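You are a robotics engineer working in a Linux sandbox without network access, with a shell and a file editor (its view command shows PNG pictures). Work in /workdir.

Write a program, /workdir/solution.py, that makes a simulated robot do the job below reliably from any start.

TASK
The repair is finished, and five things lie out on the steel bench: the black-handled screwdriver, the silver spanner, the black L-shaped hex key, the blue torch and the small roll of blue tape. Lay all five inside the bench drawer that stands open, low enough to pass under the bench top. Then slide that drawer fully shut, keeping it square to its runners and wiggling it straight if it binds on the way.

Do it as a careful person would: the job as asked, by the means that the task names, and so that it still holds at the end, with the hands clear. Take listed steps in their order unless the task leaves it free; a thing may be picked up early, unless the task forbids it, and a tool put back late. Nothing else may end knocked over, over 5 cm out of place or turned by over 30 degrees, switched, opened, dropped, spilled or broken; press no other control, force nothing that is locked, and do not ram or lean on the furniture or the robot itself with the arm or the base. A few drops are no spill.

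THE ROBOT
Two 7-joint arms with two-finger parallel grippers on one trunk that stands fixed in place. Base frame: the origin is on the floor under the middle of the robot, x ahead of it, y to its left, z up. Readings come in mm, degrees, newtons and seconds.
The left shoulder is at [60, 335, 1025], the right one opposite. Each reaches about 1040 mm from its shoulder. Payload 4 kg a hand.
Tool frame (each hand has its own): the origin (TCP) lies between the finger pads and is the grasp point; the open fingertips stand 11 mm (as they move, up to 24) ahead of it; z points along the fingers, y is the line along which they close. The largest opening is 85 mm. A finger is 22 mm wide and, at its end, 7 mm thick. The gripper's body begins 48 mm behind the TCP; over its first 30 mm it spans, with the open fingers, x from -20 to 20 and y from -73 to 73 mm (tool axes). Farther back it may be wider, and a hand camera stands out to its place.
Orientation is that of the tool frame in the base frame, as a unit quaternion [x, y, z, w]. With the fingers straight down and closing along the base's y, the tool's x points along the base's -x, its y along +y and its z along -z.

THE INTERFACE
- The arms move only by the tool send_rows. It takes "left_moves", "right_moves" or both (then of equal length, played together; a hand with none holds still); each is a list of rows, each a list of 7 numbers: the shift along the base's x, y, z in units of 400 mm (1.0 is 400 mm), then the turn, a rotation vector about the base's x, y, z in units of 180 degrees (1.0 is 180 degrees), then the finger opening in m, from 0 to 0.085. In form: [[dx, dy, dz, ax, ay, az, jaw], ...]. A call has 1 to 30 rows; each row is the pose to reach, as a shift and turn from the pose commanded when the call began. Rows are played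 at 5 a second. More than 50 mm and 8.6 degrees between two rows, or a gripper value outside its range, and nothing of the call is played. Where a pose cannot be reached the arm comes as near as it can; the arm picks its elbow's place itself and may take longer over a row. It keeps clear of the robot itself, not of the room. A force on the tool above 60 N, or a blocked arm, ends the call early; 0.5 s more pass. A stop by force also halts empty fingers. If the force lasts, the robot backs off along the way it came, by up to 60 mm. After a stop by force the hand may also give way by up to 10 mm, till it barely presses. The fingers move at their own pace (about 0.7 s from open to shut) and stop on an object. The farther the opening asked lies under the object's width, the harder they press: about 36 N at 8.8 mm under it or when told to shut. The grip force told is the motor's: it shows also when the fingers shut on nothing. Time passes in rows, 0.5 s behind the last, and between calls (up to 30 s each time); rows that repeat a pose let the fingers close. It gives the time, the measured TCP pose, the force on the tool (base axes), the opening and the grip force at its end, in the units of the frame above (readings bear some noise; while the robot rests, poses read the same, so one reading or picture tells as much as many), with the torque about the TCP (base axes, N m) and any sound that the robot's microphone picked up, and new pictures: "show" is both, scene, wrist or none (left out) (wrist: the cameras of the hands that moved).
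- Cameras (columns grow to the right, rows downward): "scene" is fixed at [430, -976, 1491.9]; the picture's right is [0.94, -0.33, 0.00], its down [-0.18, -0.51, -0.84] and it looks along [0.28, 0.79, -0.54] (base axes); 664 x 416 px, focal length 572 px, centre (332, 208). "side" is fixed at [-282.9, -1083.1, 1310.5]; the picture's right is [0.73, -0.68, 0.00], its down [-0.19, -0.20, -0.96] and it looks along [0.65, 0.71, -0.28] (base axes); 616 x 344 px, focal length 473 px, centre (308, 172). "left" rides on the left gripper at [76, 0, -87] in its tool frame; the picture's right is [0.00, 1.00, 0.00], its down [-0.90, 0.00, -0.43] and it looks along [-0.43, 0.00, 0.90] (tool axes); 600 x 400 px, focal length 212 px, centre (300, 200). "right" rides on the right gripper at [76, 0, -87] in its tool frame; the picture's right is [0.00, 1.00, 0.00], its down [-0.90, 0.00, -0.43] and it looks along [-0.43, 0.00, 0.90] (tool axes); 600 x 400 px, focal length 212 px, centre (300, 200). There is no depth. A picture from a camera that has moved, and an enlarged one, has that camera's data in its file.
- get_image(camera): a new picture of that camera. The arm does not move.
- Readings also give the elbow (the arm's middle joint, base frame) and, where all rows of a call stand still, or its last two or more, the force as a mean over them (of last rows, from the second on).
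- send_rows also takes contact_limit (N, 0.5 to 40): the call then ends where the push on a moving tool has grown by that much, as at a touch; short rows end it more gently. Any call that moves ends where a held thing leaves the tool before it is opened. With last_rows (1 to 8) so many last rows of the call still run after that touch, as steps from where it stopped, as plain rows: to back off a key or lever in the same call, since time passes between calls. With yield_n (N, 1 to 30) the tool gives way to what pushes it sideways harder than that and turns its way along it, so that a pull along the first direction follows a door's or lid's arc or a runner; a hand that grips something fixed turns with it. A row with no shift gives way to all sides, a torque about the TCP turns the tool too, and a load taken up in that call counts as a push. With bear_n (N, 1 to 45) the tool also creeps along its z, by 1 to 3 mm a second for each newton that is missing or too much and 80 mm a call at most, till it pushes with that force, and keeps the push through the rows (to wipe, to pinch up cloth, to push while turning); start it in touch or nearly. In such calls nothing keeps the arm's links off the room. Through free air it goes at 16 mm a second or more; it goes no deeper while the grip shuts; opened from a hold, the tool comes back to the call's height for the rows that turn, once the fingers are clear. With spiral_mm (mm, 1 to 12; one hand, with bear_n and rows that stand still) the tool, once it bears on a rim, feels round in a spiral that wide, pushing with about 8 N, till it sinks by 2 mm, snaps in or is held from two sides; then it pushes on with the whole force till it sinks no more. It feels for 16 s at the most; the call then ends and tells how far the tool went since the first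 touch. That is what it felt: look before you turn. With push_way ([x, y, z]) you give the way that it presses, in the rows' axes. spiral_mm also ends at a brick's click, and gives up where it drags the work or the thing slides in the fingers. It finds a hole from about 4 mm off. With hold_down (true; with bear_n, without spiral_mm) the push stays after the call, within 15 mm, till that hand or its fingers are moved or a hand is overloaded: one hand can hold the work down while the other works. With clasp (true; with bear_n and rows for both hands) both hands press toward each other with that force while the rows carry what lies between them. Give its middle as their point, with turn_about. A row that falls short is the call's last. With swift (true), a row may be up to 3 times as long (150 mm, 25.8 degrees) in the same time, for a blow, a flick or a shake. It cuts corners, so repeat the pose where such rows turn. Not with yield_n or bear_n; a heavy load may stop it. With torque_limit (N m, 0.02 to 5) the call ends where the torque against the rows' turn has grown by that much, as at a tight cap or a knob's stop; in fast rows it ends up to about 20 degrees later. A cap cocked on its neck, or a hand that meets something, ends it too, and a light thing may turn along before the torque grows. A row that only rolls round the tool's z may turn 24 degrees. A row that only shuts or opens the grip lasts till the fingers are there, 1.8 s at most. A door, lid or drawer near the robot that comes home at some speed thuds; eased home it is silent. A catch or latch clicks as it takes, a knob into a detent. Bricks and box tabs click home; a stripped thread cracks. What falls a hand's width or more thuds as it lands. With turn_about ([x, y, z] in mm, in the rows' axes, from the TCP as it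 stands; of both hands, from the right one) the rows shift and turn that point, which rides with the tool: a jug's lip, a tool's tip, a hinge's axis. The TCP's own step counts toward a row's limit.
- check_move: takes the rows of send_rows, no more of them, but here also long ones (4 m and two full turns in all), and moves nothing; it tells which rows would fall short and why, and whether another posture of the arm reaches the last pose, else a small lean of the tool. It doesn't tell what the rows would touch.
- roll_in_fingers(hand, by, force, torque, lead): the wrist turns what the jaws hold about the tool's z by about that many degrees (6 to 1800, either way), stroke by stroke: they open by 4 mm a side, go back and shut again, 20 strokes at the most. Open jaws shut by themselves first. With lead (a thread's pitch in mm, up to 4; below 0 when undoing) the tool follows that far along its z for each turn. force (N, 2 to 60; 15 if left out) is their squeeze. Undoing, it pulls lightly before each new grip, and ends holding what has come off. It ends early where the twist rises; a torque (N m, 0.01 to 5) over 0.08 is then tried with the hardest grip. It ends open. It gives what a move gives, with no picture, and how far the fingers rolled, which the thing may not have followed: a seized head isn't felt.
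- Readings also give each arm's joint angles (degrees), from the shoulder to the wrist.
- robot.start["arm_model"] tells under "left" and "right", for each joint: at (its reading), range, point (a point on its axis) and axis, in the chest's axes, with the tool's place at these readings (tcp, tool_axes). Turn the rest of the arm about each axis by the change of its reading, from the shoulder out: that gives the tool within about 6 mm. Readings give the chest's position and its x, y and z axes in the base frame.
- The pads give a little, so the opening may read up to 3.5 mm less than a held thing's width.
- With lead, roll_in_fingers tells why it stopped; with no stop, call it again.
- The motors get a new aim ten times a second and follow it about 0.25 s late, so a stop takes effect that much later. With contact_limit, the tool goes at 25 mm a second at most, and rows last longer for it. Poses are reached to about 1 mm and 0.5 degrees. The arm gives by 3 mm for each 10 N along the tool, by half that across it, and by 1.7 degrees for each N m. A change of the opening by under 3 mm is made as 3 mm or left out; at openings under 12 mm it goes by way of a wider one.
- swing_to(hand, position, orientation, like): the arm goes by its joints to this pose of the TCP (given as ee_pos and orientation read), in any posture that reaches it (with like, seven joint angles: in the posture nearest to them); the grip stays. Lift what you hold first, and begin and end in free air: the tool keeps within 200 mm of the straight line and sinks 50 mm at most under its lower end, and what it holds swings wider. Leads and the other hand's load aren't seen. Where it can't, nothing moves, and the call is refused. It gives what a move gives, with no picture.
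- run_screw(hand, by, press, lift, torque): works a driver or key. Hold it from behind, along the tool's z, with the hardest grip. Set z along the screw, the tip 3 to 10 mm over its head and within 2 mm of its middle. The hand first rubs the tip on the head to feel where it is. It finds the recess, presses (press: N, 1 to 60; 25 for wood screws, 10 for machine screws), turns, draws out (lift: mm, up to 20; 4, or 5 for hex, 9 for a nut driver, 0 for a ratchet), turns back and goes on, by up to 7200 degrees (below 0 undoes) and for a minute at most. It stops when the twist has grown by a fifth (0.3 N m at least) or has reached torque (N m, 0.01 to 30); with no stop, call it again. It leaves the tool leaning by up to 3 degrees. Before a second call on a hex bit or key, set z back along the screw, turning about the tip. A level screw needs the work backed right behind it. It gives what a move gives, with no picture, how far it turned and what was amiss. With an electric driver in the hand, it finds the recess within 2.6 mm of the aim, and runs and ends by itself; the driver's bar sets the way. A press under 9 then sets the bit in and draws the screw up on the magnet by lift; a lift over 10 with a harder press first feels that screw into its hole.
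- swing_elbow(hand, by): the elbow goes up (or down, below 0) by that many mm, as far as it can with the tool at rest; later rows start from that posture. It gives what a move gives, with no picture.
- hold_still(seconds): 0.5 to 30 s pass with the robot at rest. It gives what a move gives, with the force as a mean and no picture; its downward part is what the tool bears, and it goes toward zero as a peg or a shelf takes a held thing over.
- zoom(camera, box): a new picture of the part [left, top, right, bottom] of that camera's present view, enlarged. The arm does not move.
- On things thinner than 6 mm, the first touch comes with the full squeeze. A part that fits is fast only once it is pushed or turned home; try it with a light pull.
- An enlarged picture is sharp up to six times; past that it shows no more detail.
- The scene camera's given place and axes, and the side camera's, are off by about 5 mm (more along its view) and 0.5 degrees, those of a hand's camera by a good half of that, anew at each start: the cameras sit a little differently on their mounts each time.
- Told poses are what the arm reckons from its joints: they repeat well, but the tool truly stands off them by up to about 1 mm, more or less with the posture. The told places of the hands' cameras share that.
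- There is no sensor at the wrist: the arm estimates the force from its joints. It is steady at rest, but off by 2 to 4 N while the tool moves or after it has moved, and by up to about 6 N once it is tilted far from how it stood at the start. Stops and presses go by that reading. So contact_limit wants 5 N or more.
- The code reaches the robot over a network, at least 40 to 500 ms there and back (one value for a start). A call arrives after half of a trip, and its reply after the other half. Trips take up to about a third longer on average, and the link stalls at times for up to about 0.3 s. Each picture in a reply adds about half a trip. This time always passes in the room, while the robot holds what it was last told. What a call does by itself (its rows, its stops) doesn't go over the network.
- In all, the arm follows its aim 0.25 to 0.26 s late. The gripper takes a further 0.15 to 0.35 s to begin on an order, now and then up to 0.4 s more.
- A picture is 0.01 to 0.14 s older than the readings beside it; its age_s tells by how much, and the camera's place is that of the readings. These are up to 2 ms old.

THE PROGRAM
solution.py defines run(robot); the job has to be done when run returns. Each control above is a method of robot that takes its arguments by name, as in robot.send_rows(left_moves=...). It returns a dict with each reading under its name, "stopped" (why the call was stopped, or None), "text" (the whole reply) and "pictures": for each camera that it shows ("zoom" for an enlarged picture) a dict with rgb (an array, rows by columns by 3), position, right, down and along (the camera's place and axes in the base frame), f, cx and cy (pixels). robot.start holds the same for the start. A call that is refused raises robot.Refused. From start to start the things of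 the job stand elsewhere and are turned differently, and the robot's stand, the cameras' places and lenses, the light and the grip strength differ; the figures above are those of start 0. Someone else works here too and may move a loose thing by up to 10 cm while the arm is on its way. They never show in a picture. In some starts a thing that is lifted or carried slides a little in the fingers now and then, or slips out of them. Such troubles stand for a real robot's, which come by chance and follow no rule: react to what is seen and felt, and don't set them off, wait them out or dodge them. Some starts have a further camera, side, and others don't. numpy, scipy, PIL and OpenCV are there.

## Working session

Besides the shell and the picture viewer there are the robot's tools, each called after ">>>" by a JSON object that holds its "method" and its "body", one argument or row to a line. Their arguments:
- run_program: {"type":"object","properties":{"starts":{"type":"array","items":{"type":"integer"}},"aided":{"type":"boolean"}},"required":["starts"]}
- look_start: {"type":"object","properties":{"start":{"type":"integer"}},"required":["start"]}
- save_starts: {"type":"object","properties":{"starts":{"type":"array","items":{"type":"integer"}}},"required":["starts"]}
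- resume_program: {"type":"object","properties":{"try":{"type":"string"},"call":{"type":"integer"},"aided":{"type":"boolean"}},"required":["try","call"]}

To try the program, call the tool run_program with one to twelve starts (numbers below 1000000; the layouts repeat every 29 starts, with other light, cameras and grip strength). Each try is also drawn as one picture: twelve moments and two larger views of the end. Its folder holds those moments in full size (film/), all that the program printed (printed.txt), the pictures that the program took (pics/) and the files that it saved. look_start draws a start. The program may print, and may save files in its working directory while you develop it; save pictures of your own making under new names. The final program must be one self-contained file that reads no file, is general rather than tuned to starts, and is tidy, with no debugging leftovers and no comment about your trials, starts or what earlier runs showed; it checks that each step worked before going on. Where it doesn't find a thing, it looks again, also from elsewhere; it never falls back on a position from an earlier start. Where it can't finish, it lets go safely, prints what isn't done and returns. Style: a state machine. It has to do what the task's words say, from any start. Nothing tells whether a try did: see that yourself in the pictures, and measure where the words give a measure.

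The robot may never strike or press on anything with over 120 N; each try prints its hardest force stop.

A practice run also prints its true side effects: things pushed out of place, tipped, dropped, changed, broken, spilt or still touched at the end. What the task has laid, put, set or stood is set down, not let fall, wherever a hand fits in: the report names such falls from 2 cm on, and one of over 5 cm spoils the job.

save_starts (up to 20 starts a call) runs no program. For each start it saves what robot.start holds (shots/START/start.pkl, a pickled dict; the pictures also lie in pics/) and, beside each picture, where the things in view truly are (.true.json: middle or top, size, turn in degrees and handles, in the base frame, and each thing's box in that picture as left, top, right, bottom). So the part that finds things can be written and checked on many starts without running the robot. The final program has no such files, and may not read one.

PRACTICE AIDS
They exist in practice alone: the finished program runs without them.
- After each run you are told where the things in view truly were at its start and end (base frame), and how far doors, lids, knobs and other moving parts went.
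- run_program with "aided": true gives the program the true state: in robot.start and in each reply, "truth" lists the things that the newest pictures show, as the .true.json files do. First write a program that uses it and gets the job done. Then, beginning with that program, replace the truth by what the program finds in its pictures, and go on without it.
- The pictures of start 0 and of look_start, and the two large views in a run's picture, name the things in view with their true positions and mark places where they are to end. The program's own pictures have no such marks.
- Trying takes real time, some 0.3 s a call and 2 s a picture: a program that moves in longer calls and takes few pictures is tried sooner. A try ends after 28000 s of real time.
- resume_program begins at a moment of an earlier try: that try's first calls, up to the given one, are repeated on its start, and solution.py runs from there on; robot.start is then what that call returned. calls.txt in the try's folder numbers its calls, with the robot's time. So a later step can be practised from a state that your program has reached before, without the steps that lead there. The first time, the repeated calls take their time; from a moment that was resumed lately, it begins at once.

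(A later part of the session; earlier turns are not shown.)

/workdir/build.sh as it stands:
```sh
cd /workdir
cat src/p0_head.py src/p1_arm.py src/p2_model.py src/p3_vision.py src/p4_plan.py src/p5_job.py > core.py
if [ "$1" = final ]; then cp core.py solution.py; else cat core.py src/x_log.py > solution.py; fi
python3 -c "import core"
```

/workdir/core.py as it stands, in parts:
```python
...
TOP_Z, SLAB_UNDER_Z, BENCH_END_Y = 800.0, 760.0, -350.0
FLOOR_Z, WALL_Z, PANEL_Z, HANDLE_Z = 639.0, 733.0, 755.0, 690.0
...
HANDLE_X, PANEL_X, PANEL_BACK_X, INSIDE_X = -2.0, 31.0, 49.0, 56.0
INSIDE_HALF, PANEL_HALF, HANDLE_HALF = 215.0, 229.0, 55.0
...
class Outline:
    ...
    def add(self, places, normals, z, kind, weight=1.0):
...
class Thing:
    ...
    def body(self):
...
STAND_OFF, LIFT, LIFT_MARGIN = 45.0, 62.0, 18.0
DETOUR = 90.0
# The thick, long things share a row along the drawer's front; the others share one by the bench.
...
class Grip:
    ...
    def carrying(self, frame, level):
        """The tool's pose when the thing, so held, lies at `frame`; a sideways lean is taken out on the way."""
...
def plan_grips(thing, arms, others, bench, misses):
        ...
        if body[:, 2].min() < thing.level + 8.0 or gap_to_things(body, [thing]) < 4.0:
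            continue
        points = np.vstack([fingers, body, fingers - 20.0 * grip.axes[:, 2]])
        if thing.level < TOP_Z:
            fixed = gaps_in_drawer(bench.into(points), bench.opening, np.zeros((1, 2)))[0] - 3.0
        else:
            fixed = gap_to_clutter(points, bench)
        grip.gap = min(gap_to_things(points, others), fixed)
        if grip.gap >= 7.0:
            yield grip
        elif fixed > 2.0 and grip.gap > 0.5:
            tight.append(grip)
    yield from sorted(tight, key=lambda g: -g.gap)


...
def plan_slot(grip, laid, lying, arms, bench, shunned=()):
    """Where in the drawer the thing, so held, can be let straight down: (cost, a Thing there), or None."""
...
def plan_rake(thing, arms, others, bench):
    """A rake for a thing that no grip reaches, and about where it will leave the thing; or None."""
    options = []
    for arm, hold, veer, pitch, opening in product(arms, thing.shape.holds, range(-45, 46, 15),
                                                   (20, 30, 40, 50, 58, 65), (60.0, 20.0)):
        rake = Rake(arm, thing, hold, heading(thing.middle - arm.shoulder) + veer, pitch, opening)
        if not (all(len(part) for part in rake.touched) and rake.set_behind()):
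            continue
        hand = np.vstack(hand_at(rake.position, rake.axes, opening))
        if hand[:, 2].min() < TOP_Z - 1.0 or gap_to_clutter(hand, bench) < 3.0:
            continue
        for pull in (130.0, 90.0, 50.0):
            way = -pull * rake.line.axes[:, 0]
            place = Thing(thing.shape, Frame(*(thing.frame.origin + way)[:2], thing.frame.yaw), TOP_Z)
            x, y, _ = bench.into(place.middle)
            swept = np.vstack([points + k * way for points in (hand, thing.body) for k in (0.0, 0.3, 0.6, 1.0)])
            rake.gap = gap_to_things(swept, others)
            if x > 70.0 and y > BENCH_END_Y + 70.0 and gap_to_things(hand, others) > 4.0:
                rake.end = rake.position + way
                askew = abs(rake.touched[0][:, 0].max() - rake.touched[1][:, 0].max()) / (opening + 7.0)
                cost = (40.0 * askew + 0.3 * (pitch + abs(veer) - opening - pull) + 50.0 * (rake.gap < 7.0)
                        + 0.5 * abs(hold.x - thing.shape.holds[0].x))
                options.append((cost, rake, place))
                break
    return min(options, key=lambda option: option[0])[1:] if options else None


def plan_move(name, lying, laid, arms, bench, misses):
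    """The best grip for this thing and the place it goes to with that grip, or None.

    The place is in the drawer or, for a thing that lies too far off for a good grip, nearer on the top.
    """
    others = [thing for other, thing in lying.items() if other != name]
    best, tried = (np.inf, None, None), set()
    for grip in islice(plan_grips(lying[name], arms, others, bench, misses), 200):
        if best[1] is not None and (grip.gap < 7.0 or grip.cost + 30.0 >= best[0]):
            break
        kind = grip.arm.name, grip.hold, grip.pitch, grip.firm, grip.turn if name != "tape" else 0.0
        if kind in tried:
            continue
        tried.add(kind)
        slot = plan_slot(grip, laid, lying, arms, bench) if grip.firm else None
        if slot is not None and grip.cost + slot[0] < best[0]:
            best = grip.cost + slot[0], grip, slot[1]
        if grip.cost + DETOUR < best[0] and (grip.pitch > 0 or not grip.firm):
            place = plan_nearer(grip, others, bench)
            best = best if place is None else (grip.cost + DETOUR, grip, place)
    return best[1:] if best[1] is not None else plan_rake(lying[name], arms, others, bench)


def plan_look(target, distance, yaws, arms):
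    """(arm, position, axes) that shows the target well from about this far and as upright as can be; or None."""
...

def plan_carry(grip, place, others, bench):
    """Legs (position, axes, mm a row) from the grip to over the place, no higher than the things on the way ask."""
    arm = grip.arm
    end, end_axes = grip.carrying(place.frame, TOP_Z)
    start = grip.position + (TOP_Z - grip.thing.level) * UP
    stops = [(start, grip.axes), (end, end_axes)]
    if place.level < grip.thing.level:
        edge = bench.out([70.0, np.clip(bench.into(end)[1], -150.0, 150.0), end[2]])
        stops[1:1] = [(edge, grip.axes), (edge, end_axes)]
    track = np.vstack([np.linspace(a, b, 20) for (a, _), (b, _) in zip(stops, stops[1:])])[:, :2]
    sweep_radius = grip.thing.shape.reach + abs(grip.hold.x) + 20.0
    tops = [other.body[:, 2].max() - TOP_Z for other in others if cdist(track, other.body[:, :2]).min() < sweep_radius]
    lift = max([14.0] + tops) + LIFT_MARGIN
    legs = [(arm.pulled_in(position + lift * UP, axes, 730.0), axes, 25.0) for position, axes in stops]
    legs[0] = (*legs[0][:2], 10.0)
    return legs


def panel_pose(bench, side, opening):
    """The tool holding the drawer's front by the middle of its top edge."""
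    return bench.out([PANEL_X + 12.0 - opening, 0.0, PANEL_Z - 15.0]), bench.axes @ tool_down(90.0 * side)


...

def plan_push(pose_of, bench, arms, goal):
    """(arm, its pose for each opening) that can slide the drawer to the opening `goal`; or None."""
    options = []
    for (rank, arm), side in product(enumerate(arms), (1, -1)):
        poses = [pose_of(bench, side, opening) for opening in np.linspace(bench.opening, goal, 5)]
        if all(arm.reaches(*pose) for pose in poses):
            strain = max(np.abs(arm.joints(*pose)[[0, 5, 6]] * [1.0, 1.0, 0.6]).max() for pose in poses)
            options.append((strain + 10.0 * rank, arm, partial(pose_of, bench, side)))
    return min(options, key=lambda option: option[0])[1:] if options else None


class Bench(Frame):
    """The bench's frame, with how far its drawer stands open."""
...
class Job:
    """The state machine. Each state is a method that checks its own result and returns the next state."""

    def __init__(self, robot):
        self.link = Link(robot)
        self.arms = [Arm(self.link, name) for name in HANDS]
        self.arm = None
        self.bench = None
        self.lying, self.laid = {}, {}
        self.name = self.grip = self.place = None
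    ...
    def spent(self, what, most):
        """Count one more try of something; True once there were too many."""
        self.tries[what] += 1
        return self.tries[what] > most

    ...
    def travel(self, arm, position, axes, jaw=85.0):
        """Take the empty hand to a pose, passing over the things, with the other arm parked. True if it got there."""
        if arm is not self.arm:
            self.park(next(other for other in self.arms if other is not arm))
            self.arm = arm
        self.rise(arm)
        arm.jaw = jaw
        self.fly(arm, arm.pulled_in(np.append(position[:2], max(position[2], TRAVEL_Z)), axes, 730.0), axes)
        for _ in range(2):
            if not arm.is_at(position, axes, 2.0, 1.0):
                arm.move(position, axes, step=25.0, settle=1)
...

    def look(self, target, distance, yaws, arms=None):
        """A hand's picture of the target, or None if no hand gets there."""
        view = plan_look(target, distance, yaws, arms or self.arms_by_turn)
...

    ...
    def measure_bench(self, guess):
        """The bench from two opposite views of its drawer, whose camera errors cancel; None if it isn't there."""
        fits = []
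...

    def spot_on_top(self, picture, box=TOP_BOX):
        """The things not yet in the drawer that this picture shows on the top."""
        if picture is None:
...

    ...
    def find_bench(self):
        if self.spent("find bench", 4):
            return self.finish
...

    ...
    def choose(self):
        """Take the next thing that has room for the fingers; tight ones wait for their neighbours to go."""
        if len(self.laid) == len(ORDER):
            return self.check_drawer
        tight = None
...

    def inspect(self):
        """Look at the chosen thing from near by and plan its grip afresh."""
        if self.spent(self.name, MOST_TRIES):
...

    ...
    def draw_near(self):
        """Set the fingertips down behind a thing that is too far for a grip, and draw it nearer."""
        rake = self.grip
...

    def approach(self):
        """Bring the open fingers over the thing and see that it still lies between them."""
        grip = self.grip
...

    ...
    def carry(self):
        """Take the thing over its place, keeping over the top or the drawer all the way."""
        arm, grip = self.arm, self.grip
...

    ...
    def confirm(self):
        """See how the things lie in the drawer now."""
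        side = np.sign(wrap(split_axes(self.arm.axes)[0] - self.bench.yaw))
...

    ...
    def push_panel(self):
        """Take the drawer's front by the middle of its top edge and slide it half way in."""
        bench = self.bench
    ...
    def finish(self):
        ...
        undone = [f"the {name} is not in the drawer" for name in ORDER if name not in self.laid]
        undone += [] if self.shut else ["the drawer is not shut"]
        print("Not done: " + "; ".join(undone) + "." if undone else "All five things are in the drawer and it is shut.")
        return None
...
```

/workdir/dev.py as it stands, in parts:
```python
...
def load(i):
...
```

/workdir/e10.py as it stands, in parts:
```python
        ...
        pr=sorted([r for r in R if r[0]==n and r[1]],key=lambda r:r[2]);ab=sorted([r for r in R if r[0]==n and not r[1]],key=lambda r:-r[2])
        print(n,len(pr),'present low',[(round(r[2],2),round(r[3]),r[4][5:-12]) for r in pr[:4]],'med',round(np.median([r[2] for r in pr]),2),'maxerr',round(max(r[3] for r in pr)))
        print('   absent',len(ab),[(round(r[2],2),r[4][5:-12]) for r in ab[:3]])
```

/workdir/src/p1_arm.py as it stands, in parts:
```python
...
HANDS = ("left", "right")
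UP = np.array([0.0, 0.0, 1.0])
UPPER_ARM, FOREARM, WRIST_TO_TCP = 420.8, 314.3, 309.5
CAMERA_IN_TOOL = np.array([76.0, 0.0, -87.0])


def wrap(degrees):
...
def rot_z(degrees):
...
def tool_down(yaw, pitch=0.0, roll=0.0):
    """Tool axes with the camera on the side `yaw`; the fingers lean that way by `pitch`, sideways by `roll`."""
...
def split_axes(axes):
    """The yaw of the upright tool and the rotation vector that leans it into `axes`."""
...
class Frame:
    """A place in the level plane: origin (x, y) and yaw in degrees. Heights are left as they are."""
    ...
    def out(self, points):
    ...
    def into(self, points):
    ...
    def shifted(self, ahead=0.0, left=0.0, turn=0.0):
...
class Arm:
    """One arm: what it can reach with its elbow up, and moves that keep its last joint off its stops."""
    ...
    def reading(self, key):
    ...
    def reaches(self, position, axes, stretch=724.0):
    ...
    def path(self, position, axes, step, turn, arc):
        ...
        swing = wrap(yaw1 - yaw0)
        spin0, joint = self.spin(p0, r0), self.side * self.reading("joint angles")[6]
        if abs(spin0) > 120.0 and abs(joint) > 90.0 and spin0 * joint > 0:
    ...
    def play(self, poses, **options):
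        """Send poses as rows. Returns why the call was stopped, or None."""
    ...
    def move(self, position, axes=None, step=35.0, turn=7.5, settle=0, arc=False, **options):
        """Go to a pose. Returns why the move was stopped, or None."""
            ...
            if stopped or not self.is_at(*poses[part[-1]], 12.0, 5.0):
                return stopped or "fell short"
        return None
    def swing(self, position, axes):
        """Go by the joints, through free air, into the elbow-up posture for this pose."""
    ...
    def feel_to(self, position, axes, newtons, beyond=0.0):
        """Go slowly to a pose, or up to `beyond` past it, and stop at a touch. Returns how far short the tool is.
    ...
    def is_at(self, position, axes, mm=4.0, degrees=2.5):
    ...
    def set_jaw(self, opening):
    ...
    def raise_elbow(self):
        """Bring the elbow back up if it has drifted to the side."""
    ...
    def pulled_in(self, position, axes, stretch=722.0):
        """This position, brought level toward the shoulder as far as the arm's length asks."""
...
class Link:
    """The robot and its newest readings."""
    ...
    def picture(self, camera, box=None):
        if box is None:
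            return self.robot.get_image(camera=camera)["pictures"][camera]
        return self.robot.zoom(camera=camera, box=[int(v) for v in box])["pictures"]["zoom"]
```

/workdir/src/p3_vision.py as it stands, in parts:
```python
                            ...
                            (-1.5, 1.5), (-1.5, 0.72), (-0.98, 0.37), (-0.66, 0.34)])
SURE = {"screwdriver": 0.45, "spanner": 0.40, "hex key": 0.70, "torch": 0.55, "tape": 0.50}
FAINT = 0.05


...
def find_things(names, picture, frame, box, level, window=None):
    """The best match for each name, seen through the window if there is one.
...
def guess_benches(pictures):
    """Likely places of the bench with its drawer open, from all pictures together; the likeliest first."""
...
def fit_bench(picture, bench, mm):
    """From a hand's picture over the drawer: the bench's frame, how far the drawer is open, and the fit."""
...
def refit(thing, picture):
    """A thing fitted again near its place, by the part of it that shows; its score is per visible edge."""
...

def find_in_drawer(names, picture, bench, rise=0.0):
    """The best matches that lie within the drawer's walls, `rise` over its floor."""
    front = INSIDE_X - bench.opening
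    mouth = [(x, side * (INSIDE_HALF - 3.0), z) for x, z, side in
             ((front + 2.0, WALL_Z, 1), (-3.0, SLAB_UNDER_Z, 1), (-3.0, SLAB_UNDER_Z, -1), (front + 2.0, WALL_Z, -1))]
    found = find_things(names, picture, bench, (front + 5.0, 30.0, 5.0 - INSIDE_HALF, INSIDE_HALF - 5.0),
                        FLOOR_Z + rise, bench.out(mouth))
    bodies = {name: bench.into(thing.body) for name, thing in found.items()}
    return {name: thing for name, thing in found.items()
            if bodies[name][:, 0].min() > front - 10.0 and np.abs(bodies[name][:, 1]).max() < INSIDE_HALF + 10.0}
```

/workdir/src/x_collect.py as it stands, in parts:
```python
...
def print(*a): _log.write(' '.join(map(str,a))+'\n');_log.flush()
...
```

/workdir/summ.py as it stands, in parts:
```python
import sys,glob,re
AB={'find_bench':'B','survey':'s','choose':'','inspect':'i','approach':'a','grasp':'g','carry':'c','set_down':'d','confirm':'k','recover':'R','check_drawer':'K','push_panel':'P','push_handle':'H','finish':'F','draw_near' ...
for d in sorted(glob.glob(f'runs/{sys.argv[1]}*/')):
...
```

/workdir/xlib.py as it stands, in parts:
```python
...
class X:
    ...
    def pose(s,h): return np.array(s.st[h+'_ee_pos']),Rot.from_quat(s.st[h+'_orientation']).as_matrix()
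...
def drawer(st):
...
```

View /workdir/v/a.png

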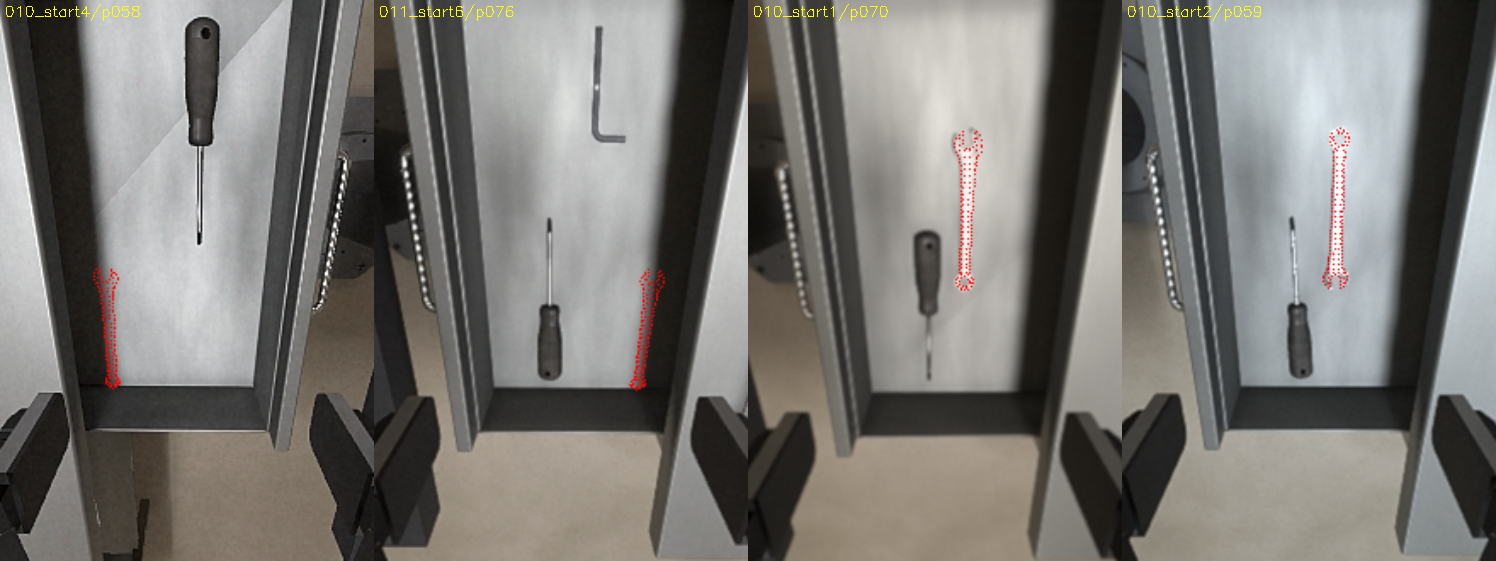

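```bash
cd /workdir && python3 - <<'E'
s=open('src/p3_vision.py').read()
a=s.index("def find_in_drawer")
s=s[:a]+'''def find_in_drawer(names, picture, bench, rise=0.0):
    """The best matches within the drawer's walls, `rise` over its floor and out of the top's shadow."""
    front, side = INSIDE_X - bench.opening, INSIDE_HALF - 3.0
    window = [(front + 2.0, side, WALL_Z), (SHADOW_X, side + 25.0, FLOOR_Z),
              (SHADOW_X, -side - 25.0, FLOOR_Z), (front + 2.0, -side, WALL_Z)]
    found = find_things(names, picture, bench, (front + 5.0, SHADOW_X, -side, side), FLOOR_Z + rise, bench.out(window))
    bodies = {name: bench.into(thing.body) for name, thing in found.items()}
    return {name: thing for name, thing in found.items()
            if bodies[name][:, 0].min() > front - 10.0 and np.abs(bodies[name][:, 1]).max() < INSIDE_HALF + 10.0}
'''
s=s.replace("FAINT = 0.05","FAINT = 0.05\nSHADOW_X = -20.0")
open('src/p3_vision.py','w').write(s)

s=open('src/p4_plan.py').read()
a=s.index("def plan_carry");b=s.index("def panel_pose")
s=s[:a]+'''def plan_carry(grip, place, others, bench):
    """Poses from the grip to over the place: off the top's edges, and no higher than the things on the way ask."""
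    start = grip.position + (TOP_Z - grip.thing.level) * UP
    end, end_axes = grip.carrying(place.frame, TOP_Z)
    stops = [(start, grip.axes)]
    if place.level < grip.thing.level:
        inward = bench.out(np.maximum(bench.into(start), [100.0, BENCH_END_Y + 90.0, 0.0]))
        before_drawer = bench.out([100.0, np.clip(bench.into(end)[1], -130.0, 130.0), end[2]])
        stops += [(inward, grip.axes)] if np.linalg.norm(inward - start) > 15.0 else []
        stops += [(before_drawer, grip.axes), (before_drawer, end_axes)]
    stops.append((end, end_axes))
    track = np.vstack([np.linspace(a, b, 20) for (a, _), (b, _) in zip(stops, stops[1:])])[:, :2]
    radius = grip.thing.shape.reach + abs(grip.hold.x) + 30.0
    tops = [other.body[:, 2].max() - TOP_Z for other in others if cdist(track, other.body[:, :2]).min() < radius]
    lift = max([14.0] + tops) + LIFT_MARGIN
    return [(grip.arm.pulled_in(position + lift * UP, axes, 730.0 if k == 0 else 724.0), axes)
            for k, (position, axes) in enumerate(stops)]


'''+s[b:]
s=s.replace('def plan_push(pose_of, bench, arms, goal):\n    """(arm, its pose for each opening) that can slide the drawer to the opening `goal`; or None."""','def plan_pushes(pose_of, bench, arms, goal):\n    """Each (arm, its pose for an opening) that can slide the drawer to the opening `goal`, the easiest first."""')
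s=s.replace("""            options.append((strain + 10.0 * rank, arm, partial(pose_of, bench, side)))
    return min(options, key=lambda option: option[0])[1:] if options else None""","""            options.append((strain + 10.0 * rank, arm, partial(pose_of, bench, side)))
    return [option[1:] for option in sorted(options, key=lambda option: option[0])]""")
open('src/p4_plan.py','w').write(s)
E
cat > src/p5_job.py <<'E'
# ---------------------------------------------------------------- the job

ORDER = ("screwdriver", "spanner", "hex key", "tape", "torch")
TOP_BOX = np.array([-10.0, 530.0, BENCH_END_Y - 5.0, 630.0])
# Views of the top: x and y of the spot looked at, the distance, and the camera's side.
STATIONS = ((220, -150, 400, 0), (220, 230, 400, 0), (120, 40, 330, 90), (100, 330, 300, -90), (300, 420, 330, 0),
            (380, 60, 330, 0), (380, -200, 330, 0), (100, -240, 300, 90))
TRAVEL_Z = 905.0
HALF_WAY = 130.0
BENCH_SURE = 0.17
MOST_TRIES = 12


class Job:
    """The state machine. Each state is a method that checks its own result and returns the next state."""

    def __init__(self, robot):
        self.link = Link(robot)
        self.arms = [Arm(self.link, name) for name in HANDS]
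        self.arm = self.bench = None
        self.lying, self.laid = {}, {}
        self.fell_inside = set()
        self.name = self.grip = self.place = None
        self.holding = self.shut = False
        self.tries, self.misses = Counter(), Counter()
        self.shunned = []
        self.stations = cycle(STATIONS)

    def run(self):
        state = self.find_bench
        while state is not None:
            state = self.enter(state)

    def enter(self, state):
        try:
            return state()
        except self.link.robot.Refused as refusal:
            print(f"A call in the state {state.__name__} was refused: {refusal}")
            if state == self.finish:
                return self.report
            return self.finish if self.holding or self.spent("refusals", 3) else self.choose

    def spent(self, what, most):
        """Count one more try of something; True once there were too many."""
        self.tries[what] += 1
        return self.tries[what] > most

    @property
    def missing(self):
        return [name for name in ORDER if name not in self.lying and name not in self.laid]

    @property
    def arms_by_turn(self):
        return sorted(self.arms, key=lambda arm: arm is not self.arm)

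    def plan(self, name):
        return plan_move(name, self.lying, self.laid, self.arms_by_turn, self.bench, self.misses)

    def still_holds(self):
        self.holding = self.holding and self.arm.reading("width") > max(1.5, 0.4 * self.grip.hold.width)
        return self.holding

    # ------------------------------------------------------------ moving

    @staticmethod
    def rise(arm, height=TRAVEL_Z):
        if arm.position[2] < height - 5.0:
            arm.move(arm.pulled_in(np.append(arm.position[:2], height), arm.axes))

    def fly(self, arm, position, axes):
        """Take the empty hand to a pose high over the things; by the joints where the plain way fails."""
        self.rise(arm)
        upright = tool_down(split_axes(arm.axes)[0])
        if arm.axes[2, 2] > -0.8 and arm.reaches(arm.position, upright):
            arm.move(arm.position, upright)
        if arm.move(position, axes, arc=True):
            self.rise(arm, 1010.0)
            arm.swing(arm.pulled_in(np.append(position[:2], max(position[2], 1010.0)), axes), axes)
            arm.move(position, axes, arc=True)

    def park(self, arm):
        position, axes = arm.shoulder + rot_z(65.0 * arm.side) @ [460.0, 0.0, 20.0], tool_down(65.0 * arm.side)
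        if not arm.is_at(position, axes, 30.0, 20.0):
            self.fly(arm, position, axes)
        if abs(arm.reading("joint angles")[2]) > 30.0:
            arm.swing(position, axes)

    def travel(self, arm, position, axes, jaw=85.0):
        """Take the empty hand to a pose, passing over the things, with the other arm parked. True if it got there."""
        if arm is not self.arm:
            self.park(next(other for other in self.arms if other is not arm))
            self.arm = arm
        self.rise(arm)
        arm.jaw = jaw
        self.fly(arm, arm.pulled_in(np.append(position[:2], max(position[2], TRAVEL_Z)), axes, 730.0), axes)
        arm.raise_elbow()
        for _ in range(2):
            if not arm.is_at(position, axes, 2.0, 1.0):
                arm.move(position, axes, step=25.0, settle=1)
        return arm.is_at(position, axes)

    def carry_to(self, position, axes, step=16.0):
        """Move the held thing to a pose. True if it got there and is still held."""
        for _ in range(2):
            stopped = self.arm.move(position, axes, step=step, turn=6.0)
            if not stopped or not self.still_holds():
                break
            self.arm.raise_elbow()
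        return self.still_holds() and self.arm.is_at(position, axes, 6.0, 3.0)

    def let_go(self):
        self.arm.set_jaw(self.grip.release)
        self.holding = False
        self.arm.move(self.arm.pulled_in(self.arm.position + 40.0 * UP, self.arm.axes, 730.0), step=10.0)
        self.rise(self.arm)

    # ------------------------------------------------------------ looking

    def look(self, target, distance, yaws, arms=None):
        """A hand's picture of the target, or None if no hand gets there."""
        view = plan_look(target, distance, yaws, arms or self.arms_by_turn)
        if view is None:
            return None
        self.travel(*view)
        return self.link.picture(self.arm.name)

    def look_at_drawer(self, bench, side, arms=None):
        return self.look(bench.out([-110.0, 0.0, 750.0]), 330.0, [bench.yaw + 90.0 * side], arms)

    def measure_bench(self, guess):
        """The bench from two opposite views of its drawer, whose camera errors cancel; None if it isn't there."""
        fits = []
        for side in (1, -1):
            picture = self.look_at_drawer(guess, side, [self.arm] if fits else None)
            if picture is not None:
                frame, opening, score = fit_bench(picture, guess, 30.0)
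                if score < BENCH_SURE:
                    return None
                fits.append([*guess.into(frame.origin)[:2], wrap(frame.yaw - guess.yaw), opening])
        if not fits:
            return None
        *pose, opening = np.mean(fits, 0)
        return Bench(guess.shifted(*pose), opening)

    def spot_on_top(self, picture, box=TOP_BOX):
        """The things not yet in the drawer that this picture shows on the top."""
        if picture is None:
            return {}
        found = find_things([name for name in ORDER if name not in self.laid], picture, self.bench, box, TOP_Z)
        return {name: thing for name, thing in found.items() if thing.score >= SURE[name]}

    def spot_in_drawer(self, names, side):
        """Look into the drawer for these things, on its floor or on one another, and note how far it is open."""
        picture, spotted = self.look_at_drawer(self.bench, side), {}
        if picture is None:
            return spotted
        _, opening, score = fit_bench(picture, self.bench, 5.0)
        if score >= BENCH_SURE and abs(opening - self.bench.opening) > 7.0:
            self.bench.opening = opening
        for rise in (0.0, 22.0):
            if len(spotted) < len(names):
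                found = find_in_drawer(names, picture, self.bench, rise)
                spotted = {**{name: thing for name, thing in found.items() if thing.score >= SURE[name]}, **spotted}
        return spotted

    # ------------------------------------------------------------ states: finding

    def find_bench(self):
        if self.spent("find bench", 4):
            return self.finish
        pictures = self.link.robot.start["pictures"]
        if self.tries["find bench"] > 1:
            for arm in self.arms:
                turn = arm.side * (70.0 - 20.0 * self.tries["find bench"])
                self.fly(arm, arm.shoulder + rot_z(turn) @ [500.0, 0.0, 100.0], tool_down(turn, 15.0))
            self.arm = None
            pictures = {camera: self.link.picture(camera) for camera in pictures}
        for guess in guess_benches(pictures):
            self.bench = self.measure_bench(guess)
            if self.bench is not None:
                return self.survey
        return self.find_bench

    def survey(self):
        """Look over the top from one place after another till every thing is accounted for."""
        for x, y, distance, side in islice(self.stations, len(STATIONS)):
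            if not self.missing:
                break
            yaws = self.bench.yaw + np.array([side, -side or 90.0])
            for name, thing in self.spot_on_top(self.look(self.bench.out([x, y, TOP_Z]), distance, yaws)).items():
                if name not in self.lying or thing.score > self.lying[name].score:
                    self.lying[name] = thing
        return self.choose

    def choose(self):
        """Take the next thing that has room for the fingers; tight ones wait for their neighbours to go."""
        if self.bench is None:
            return self.find_bench
        plans = []
        for name in ORDER:
            plan = self.plan(name) if name in self.lying and self.tries[name] < MOST_TRIES else None
            if plan is not None:
                plans.append((min(plan[0].gap, ROOMY), name, plan))
                if plan[0].gap >= ROOMY:
                    break
        if not plans:
            return self.take_stock
        _, self.name, (self.grip, self.place) = max(plans, key=lambda option: option[0])
        return self.inspect

    def inspect(self):
        """Look at the chosen thing from near by and plan its grip afresh."""
        if self.spent(self.name, MOST_TRIES):
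            return self.choose
        before, yaw = self.lying[self.name], split_axes(self.grip.axes)[0]
        arms = sorted(self.arms, key=lambda arm: arm is not self.grip.arm)
        picture = self.look(before.middle, 230.0, yaw + np.array([0.0, 180.0, 90.0, -90.0]), arms)
        x, y, _ = self.bench.into(before.middle)
        box = np.clip([x - 190.0, x + 190.0, y - 190.0, y + 190.0], TOP_BOX[[0, 0, 2, 2]], TOP_BOX[[1, 1, 3, 3]])
        found = self.spot_on_top(picture, box)
        self.lying.update({name: thing for name, thing in found.items() if thing.slant < 45.0 or name == self.name})
        if self.name not in found:
            del self.lying[self.name]
            return self.survey
        plan = self.plan(self.name)
        if plan is None:
            return self.choose
        self.grip, self.place = plan
        if np.linalg.norm(found[self.name].middle - before.middle) > 45.0:
            return self.inspect
        return self.draw_near if isinstance(self.grip, Rake) else self.approach

    # ------------------------------------------------------------ states: moving one thing

    def draw_near(self):
        """Set the fingertips down behind a thing that is too far for a grip, and draw it nearer."""
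        rake, arm = self.grip, self.grip.arm
        if self.travel(arm, rake.above, rake.axes, rake.opening):
            arm.feel_to(rake.position, rake.axes, 5.0)
            arm.move(np.append(rake.end[:2], arm.position[2] + 0.5), rake.axes, step=5.0, contact_limit=12.0)
            arm.move(arm.position + rake.line.axes @ [8.0, 0.0, STAND_OFF], rake.axes, step=10.0)
            self.lying[self.name] = self.place
        return self.inspect

    def approach(self):
        """Bring the open fingers over the thing and see that it still lies between them."""
        grip = self.grip
        if not self.travel(grip.arm, grip.above, grip.axes):
            self.misses[grip.key] += 3
            return self.inspect
        seen = refit(grip.thing, self.link.picture(self.arm.name))
        return self.grasp if seen.score >= 0.7 * SURE[self.name] else self.inspect

    def grasp(self):
        """Lower the fingers, for a flat thing till they touch the top, and shut them; the width must be the thing's."""
        arm, grip = self.arm, self.grip
        arm.set_jaw(grip.opening)
        if arm.feel_to(grip.position, grip.axes, 6.0, 4.0 if grip.thing.shape.flat else 0.0) < 2.5:
            arm.set_jaw(0.0)
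            if abs(arm.reading("width") - grip.hold.width) < 3.0 + 0.08 * grip.hold.width:
                self.holding, self.shunned = True, []
                return self.carry
            arm.set_jaw(grip.opening)
        self.misses[grip.key] += 1
        arm.move(grip.above, grip.axes, step=15.0)
        return self.inspect

    def carry(self):
        """Take the thing over its place, keeping over the top or the drawer all the way."""
        others = [thing for name, thing in self.lying.items() if name != self.name]
        for leg, (position, axes) in enumerate(plan_carry(self.grip, self.place, others, self.bench)):
            if not self.carry_to(position, axes, 16.0 if leg else 10.0):
                return self.put_back if self.holding else self.recover
        return self.set_down

    def set_down(self):
        """Lower the thing till it rests and let it go. Where it meets something too early, try another place."""
        arm, grip, over = self.arm, self.grip, self.arm.position
        position, axes = grip.carrying(self.place.frame, self.place.level)
        short = arm.feel_to(position, axes, 8.0)
        if not self.still_holds() and short > 18.0:
            return self.recover
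        if self.place.level == TOP_Z:
            self.let_go()
            self.lying[self.name] = self.place
            return self.choose
        if short <= (18.0 if len(self.shunned) < 2 else 46.0):
            self.let_go()
            self.laid[self.name] = self.place
            del self.lying[self.name]
            return self.confirm
        self.shunned.append(self.bench.into(self.place.middle)[:2])
        slot = plan_slot(grip, self.laid, self.lying, self.arms, self.bench, self.shunned)
        if self.carry_to(over, axes) and slot is not None and len(self.shunned) < 4:
            self.place = slot[1]
            position, axes = grip.carrying(self.place.frame, FLOOR_Z)
            if self.carry_to(np.append(position[:2], over[2]), axes):
                return self.set_down
        return self.put_back if self.holding else self.recover

    def put_back(self):
        """This grip doesn't get the thing to its place: return it to where it lay, to take it another way."""
        grip = self.grip
        self.misses[grip.key] += 3
        over = grip.arm.pulled_in(grip.position + LIFT * UP, grip.axes, 730.0)
        if not (self.carry_to(np.append(self.arm.position[:2], over[2]), self.arm.axes) and self.carry_to(over, grip.axes)):
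            return self.finish if self.holding else self.recover
        self.arm.feel_to(grip.position, grip.axes, 8.0)
        self.let_go()
        return self.inspect

    def confirm(self):
        """See how the things lie in the drawer now."""
        side = np.sign(wrap(split_axes(self.arm.axes)[0] - self.bench.yaw)) or 1.0
        self.laid.update(self.spot_in_drawer(list(self.laid), side))
        return self.choose

    def recover(self):
        """The thing has left the fingers: look for it on the top near by, then in the drawer."""
        print(f"The {self.name} slipped out of the fingers.")
        x, y, _ = self.bench.into(self.arm.position)
        self.let_go()
        del self.lying[self.name]
        target, yaw = self.bench.out([max(x, 60.0), y, TOP_Z]), split_axes(self.arm.axes)[0]
        self.lying.update(self.spot_on_top(self.look(target, 300.0, yaw + np.array([0.0, 90.0, -90.0, 180.0]))))
        for side in (1, -1):
            if self.name in self.missing:
                self.laid.update(self.spot_in_drawer([*self.laid, self.name], side))
        if x < 0.0:
            self.fell_inside.add(self.name)
        return self.survey

    def take_stock(self):
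        """Before the drawer is shut: see each thing in it, and search the top for any that doesn't show."""
        if self.lying:
            return self.finish
        seen = {}
        for side in (1, -1):
            if len(seen) < len(ORDER):
                seen.update(self.spot_in_drawer(ORDER, side))
        self.fell_inside |= set(self.laid)
        self.laid = seen
        if self.missing and not self.spent("take stock", 2):
            return self.survey
        return self.push_panel if self.fell_inside.issuperset(self.missing) else self.finish

    # ------------------------------------------------------------ states: shutting the drawer

    def wiggle(self, position, axes):
        """Ease the held drawer back a little and rock it from side to side, ending square."""
        across = self.bench.axes[:, 1]
        self.arm.play([(position + 2.0 * k * across, rot_z(2.5 * k) @ axes)
                       for k in (0, 0, 1, 1, 0, -1, -1, 0, 1, 0, -1, 0, 0)])

    def slide(self, pose_at, goal, step=4.0):
        """Slide the held drawer in along its runners to the opening `goal`. True if it got there."""
        arm, bench = self.arm, self.bench
        for newtons in (18.0, 22.0, 26.0, 30.0, 35.0, 40.0):
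            stopped = arm.move(*pose_at(goal), step=step, contact_limit=newtons)
            bench.opening = goal + float((pose_at(goal)[0] - arm.position) @ bench.axes[:, 0])
            if bench.opening < goal + 4.0:
                return True
            if stopped in (None, FELL_SHORT):
                return False
            self.wiggle(*pose_at(bench.opening + 6.0))
        return False

    def take_hold(self, pose_of, goal, stand_off, jaw):
        """Shut the fingers on the drawer, each try in another way. Gives the pose for an opening, or None."""
        pushes = plan_pushes(pose_of, self.bench, self.arms_by_turn if not self.tries[pose_of] else self.arms, goal)
        self.tries[pose_of] += 1
        if not pushes:
            return None
        arm, pose_at = pushes[(self.tries[pose_of] - 1) % len(pushes)]
        position, axes = pose_at(self.bench.opening)
        if self.travel(arm, position - stand_off * axes[:, 2], axes, jaw) and arm.feel_to(position, axes, 10.0) < 4.0:
            arm.set_jaw(0.0)
            if 5.0 < arm.reading("width") < 32.0:
                return pose_at
        return None

    def leave_drawer(self, jaw):
        self.arm.set_jaw(jaw)
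        self.arm.move(self.arm.position - 65.0 * self.arm.axes[:, 2], step=12.0)
        self.rise(self.arm)

    def push_panel(self):
        """Take the drawer's front by the middle of its top edge and slide it half way in."""
        if self.bench.opening < HALF_WAY + 12.0:
            return self.push_handle
        if self.tries[panel_pose] >= 4:
            return self.finish
        pose_at = self.take_hold(panel_pose, HALF_WAY, 60.0, 55.0)
        if pose_at is not None:
            self.slide(pose_at, HALF_WAY)
        self.leave_drawer(45.0)
        return self.push_panel

    def push_handle(self):
        """Take the handle by its middle and ease the drawer home, till it stops where it is shut."""
        if self.tries[handle_pose] >= 5:
            return self.finish
        bench, pose_at = self.bench, self.take_hold(handle_pose, 0.0, 60.0, 32.0)
        if pose_at is not None and all(bench.opening < goal or self.slide(pose_at, goal) for goal in (60.0, 12.0)):
            for newtons in (10.0, 16.0, 22.0):
                before, stopped = bench.opening, self.arm.move(*pose_at(-14.0), step=0.8, contact_limit=newtons)
                bench.opening = float((pose_at(0.0)[0] - self.arm.position) @ bench.axes[:, 0])
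                self.shut = stopped not in (None, FELL_SHORT) and bench.opening < 4.0 and before - bench.opening < 2.0
                if self.shut:
                    break
        self.leave_drawer(28.0)
        return self.finish if self.shut else self.push_handle

    # ------------------------------------------------------------ states: ending

    def finish(self):
        """Put down what is still held and take both hands clear."""
        if self.holding and self.still_holds():
            level = TOP_Z if self.bench.into(self.arm.position)[0] > 0.0 else FLOOR_Z
            height = self.grip.position[2] - TOP_Z
            self.arm.feel_to(np.append(self.arm.position[:2], level + height), self.arm.axes, 8.0)
            self.let_go()
        for arm in self.arms_by_turn:
            self.park(arm)
        return self.report

    def report(self):
        unseen = [name for name in ORDER if name not in self.laid]
        undone = [f"the {name} is not {'seen ' * (name in self.fell_inside)}in the drawer" for name in unseen]
        undone += [] if self.shut else ["the drawer is not shut"]
        print(f"Not done: {'; '.join(undone)}." if undone else "All five things are in the drawer and it is shut.")


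def run(robot):
    Job(robot).run()
E
python3 - <<'E'
s=open('src/p1_arm.py').read()
s=s.replace('stopped or "fell short"','stopped or FELL_SHORT').replace('CAMERA_IN_TOOL = np.array([76.0, 0.0, -87.0])','CAMERA_IN_TOOL = np.array([76.0, 0.0, -87.0])\nFELL_SHORT = "fell short"')
open('src/p1_arm.py','w').write(s)
s=open('src/p4_plan.py').read()
s=s.replace("DETOUR = 90.0","ROOMY = 7.0\nDETOUR = 90.0").replace("grip.gap >= 7.0","grip.gap >= ROOMY").replace("grip.gap < 7.0","grip.gap < ROOMY").replace("rake.gap < 7.0","rake.gap < ROOMY")
open('src/p4_plan.py','w').write(s)
s=open('src/x_log.py').read()
s=s.replace("'check_drawer'","'take_stock'")
open('src/x_log.py','w').write(s)
s=open('summ.py').read()
s=s.replace("'check_drawer':'K'","'take_stock':'K','report':'','put_back':'U'")
open('summ.py','w').write(s)
E
sed -i 's/check_drawer/take_stock/; s/round(r\[2\],2)/round(float(r[2]),2)/g' e10.py; sh build.sh; python3 e10.py 010 011 | grep -A1 -E "^(spanner|tape)"; python3 e4.py | grep -cE "FAIL| t[0-4]( |\|)"; python3 - <<'E'
from core import *
from dev import load,frame
o=[]
for i in range(29):
    s,T=load(i);p,a=frame(T);B=Bench(Frame(*p,np.degrees(a)).shifted(-10),260)
    class R: start=s
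    l=Link(R);arms=[Arm(l,h) for h in HANDS]
    a=len(plan_pushes(panel_pose,B,arms,130));lk=[plan_look(B.out([-110,0,750]),330,[B.yaw+90*sd],arms) is not None for sd in(1,-1)];B.opening=130
    st=sum(plan_look(B.out([x,y,800]),d,B.yaw+np.array([sd,-sd or 90.]),arms) is not None for x,y,d,sd in STATIONS)
    o.append((a,len(plan_pushes(handle_pose,B,arms,0)),sum(lk),st))
print(o)
E
```

```text
spanner 51 present low [(0.45, 9, '010_start1/p070'), (0.46, 10, '010_start1/p091'), (0.48, 1, '010_start2/p059'), (0.5, 4, '010_start0/p138')] med 0.65 maxerr 11
   absent 15 [(0.35, '010_start4/p058'), (0.35, '011_start8/p032'), (0.35, '011_start0/p054')]
--
tape 26 present low [(0.78, 1, '011_start7/p132'), (0.8, 1, '011_start10/p163'), (0.82, 3, '010_start2/p139'), (0.84, 4, '010_start4/p154')] med 0.88 maxerr 11
   absent 40 [(0.22, '011_start6/p147'), (0.05, '011_start7/p082'), (0.04, '011_start10/p121')]
2
[(4, 4, 2, 8), (4, 2, 2, 8), (4, 3, 2, 8), (4, 2, 2, 8), (4, 2, 2, 8), (4, 4, 2, 8), (4, 2, 2, 8), (4, 4, 2, 8), (4, 2, 2, 8), (2, 2, 2, 8), (4, 3, 2, 8), (4, 4, 2, 8), (2, 3, 2, 8), (4, 2, 2, 8), (4, 4, 2, 8), (4, 4, 2, 8), (4, 3, 2, 8), (4, 4, 2, 8), (4, 4, 2, 8), (4, 3, 2, 8), (4, 2, 2, 8), (4, 4, 2, 8), (4, 4, 2, 8), (4, 4, 2, 8), (4, 2, 2, 8), (4, 4, 2, 8), (4, 4, 2, 8), (2, 3, 2, 8), (4, 2, 2, 8)]
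```

```bash
cd /workdir; ls; ls runs | tail -20; wc -l src/*.py; cat build.sh; cat summ.py
```

```text
__pycache__
build.sh
core.py
dev.py
e1.py
e10.py
e11.py
e2.py
e3.py
e4.py
e5.py
e6.py
e7.py
e8.py
e9.py
log.txt
mont.py
pics
runs
shots
show.sh
solution.py
src
start0
summ.py
t1.py
t2.py
t3.py
t4.py
v
xlib.py
008_start20
008_start23
008_start27
008_start3
008_start9
009_start0
010_start0
010_start1
010_start2
010_start3
010_start4
010_start5
011_start0
011_start10
011_start11
011_start12
011_start6
011_start7
011_start8
011_start9
   16 src/p0_head.py
  261 src/p1_arm.py
  186 src/p2_model.py
  289 src/p3_vision.py
  348 src/p4_plan.py
  435 src/p5_job.py
   38 src/x_collect.py
   63 src/x_log.py
 1636 total
cd /workdir
cat src/p0_head.py src/p1_arm.py src/p2_model.py src/p3_vision.py src/p4_plan.py src/p5_job.py > core.py
if [ "$1" = final ]; then cp core.py solution.py; else cat core.py src/x_log.py > solution.py; fi
python3 -c "import core"
import sys,glob,re
AB={'find_bench':'B','survey':'s','choose':'','inspect':'i','approach':'a','grasp':'g','carry':'c','set_down':'d','confirm':'k','recover':'R','take_stock':'K','report':'','put_back':'U','push_panel':'P','push_handle':'H','finish':'F','draw_near':'N'}
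for d in sorted(glob.glob(f'runs/{sys.argv[1]}*/')):
    L=open(d+'log.txt').read().split('\n');seq='';nm=None;notes=[];st='';q=0
    for l in L:
        if l.startswith('STATE'):
            w=l.split(' ',2);st=w[1];n=w[2][:2]
            if st=='inspect' and n!=nm: seq+=' '+n+':';nm=n
            seq+=AB.get(st,'<'+st+'>')
        elif 'MOVED' in l or 'REFUSED' in l or 'Traceback' in l or 'Error' in l: notes.append(st+l[:150])
        elif re.match(r'\s+\d+ t',l):
            m=re.search(r'q3 (\S+) (.*)',l);q=max(q,abs(float(m[1])));r=m[2].strip()
            if r and not ('TOUCH' in r and st in('grasp','push_handle') and 'thud' not in r): notes.append(f"{st}/{nm} "+re.sub(r'\s+',' ',re.sub(r' F .*q3 \S+','',l)).replace('send_ ','')[:150].replace('; the commanded pose now lies on',''))
    print(d[5:],seq,'q3',q)
    for n in notes[:int(sys.argv[2]) if len(sys.argv)>2 else 8]: print('     ',n)
```

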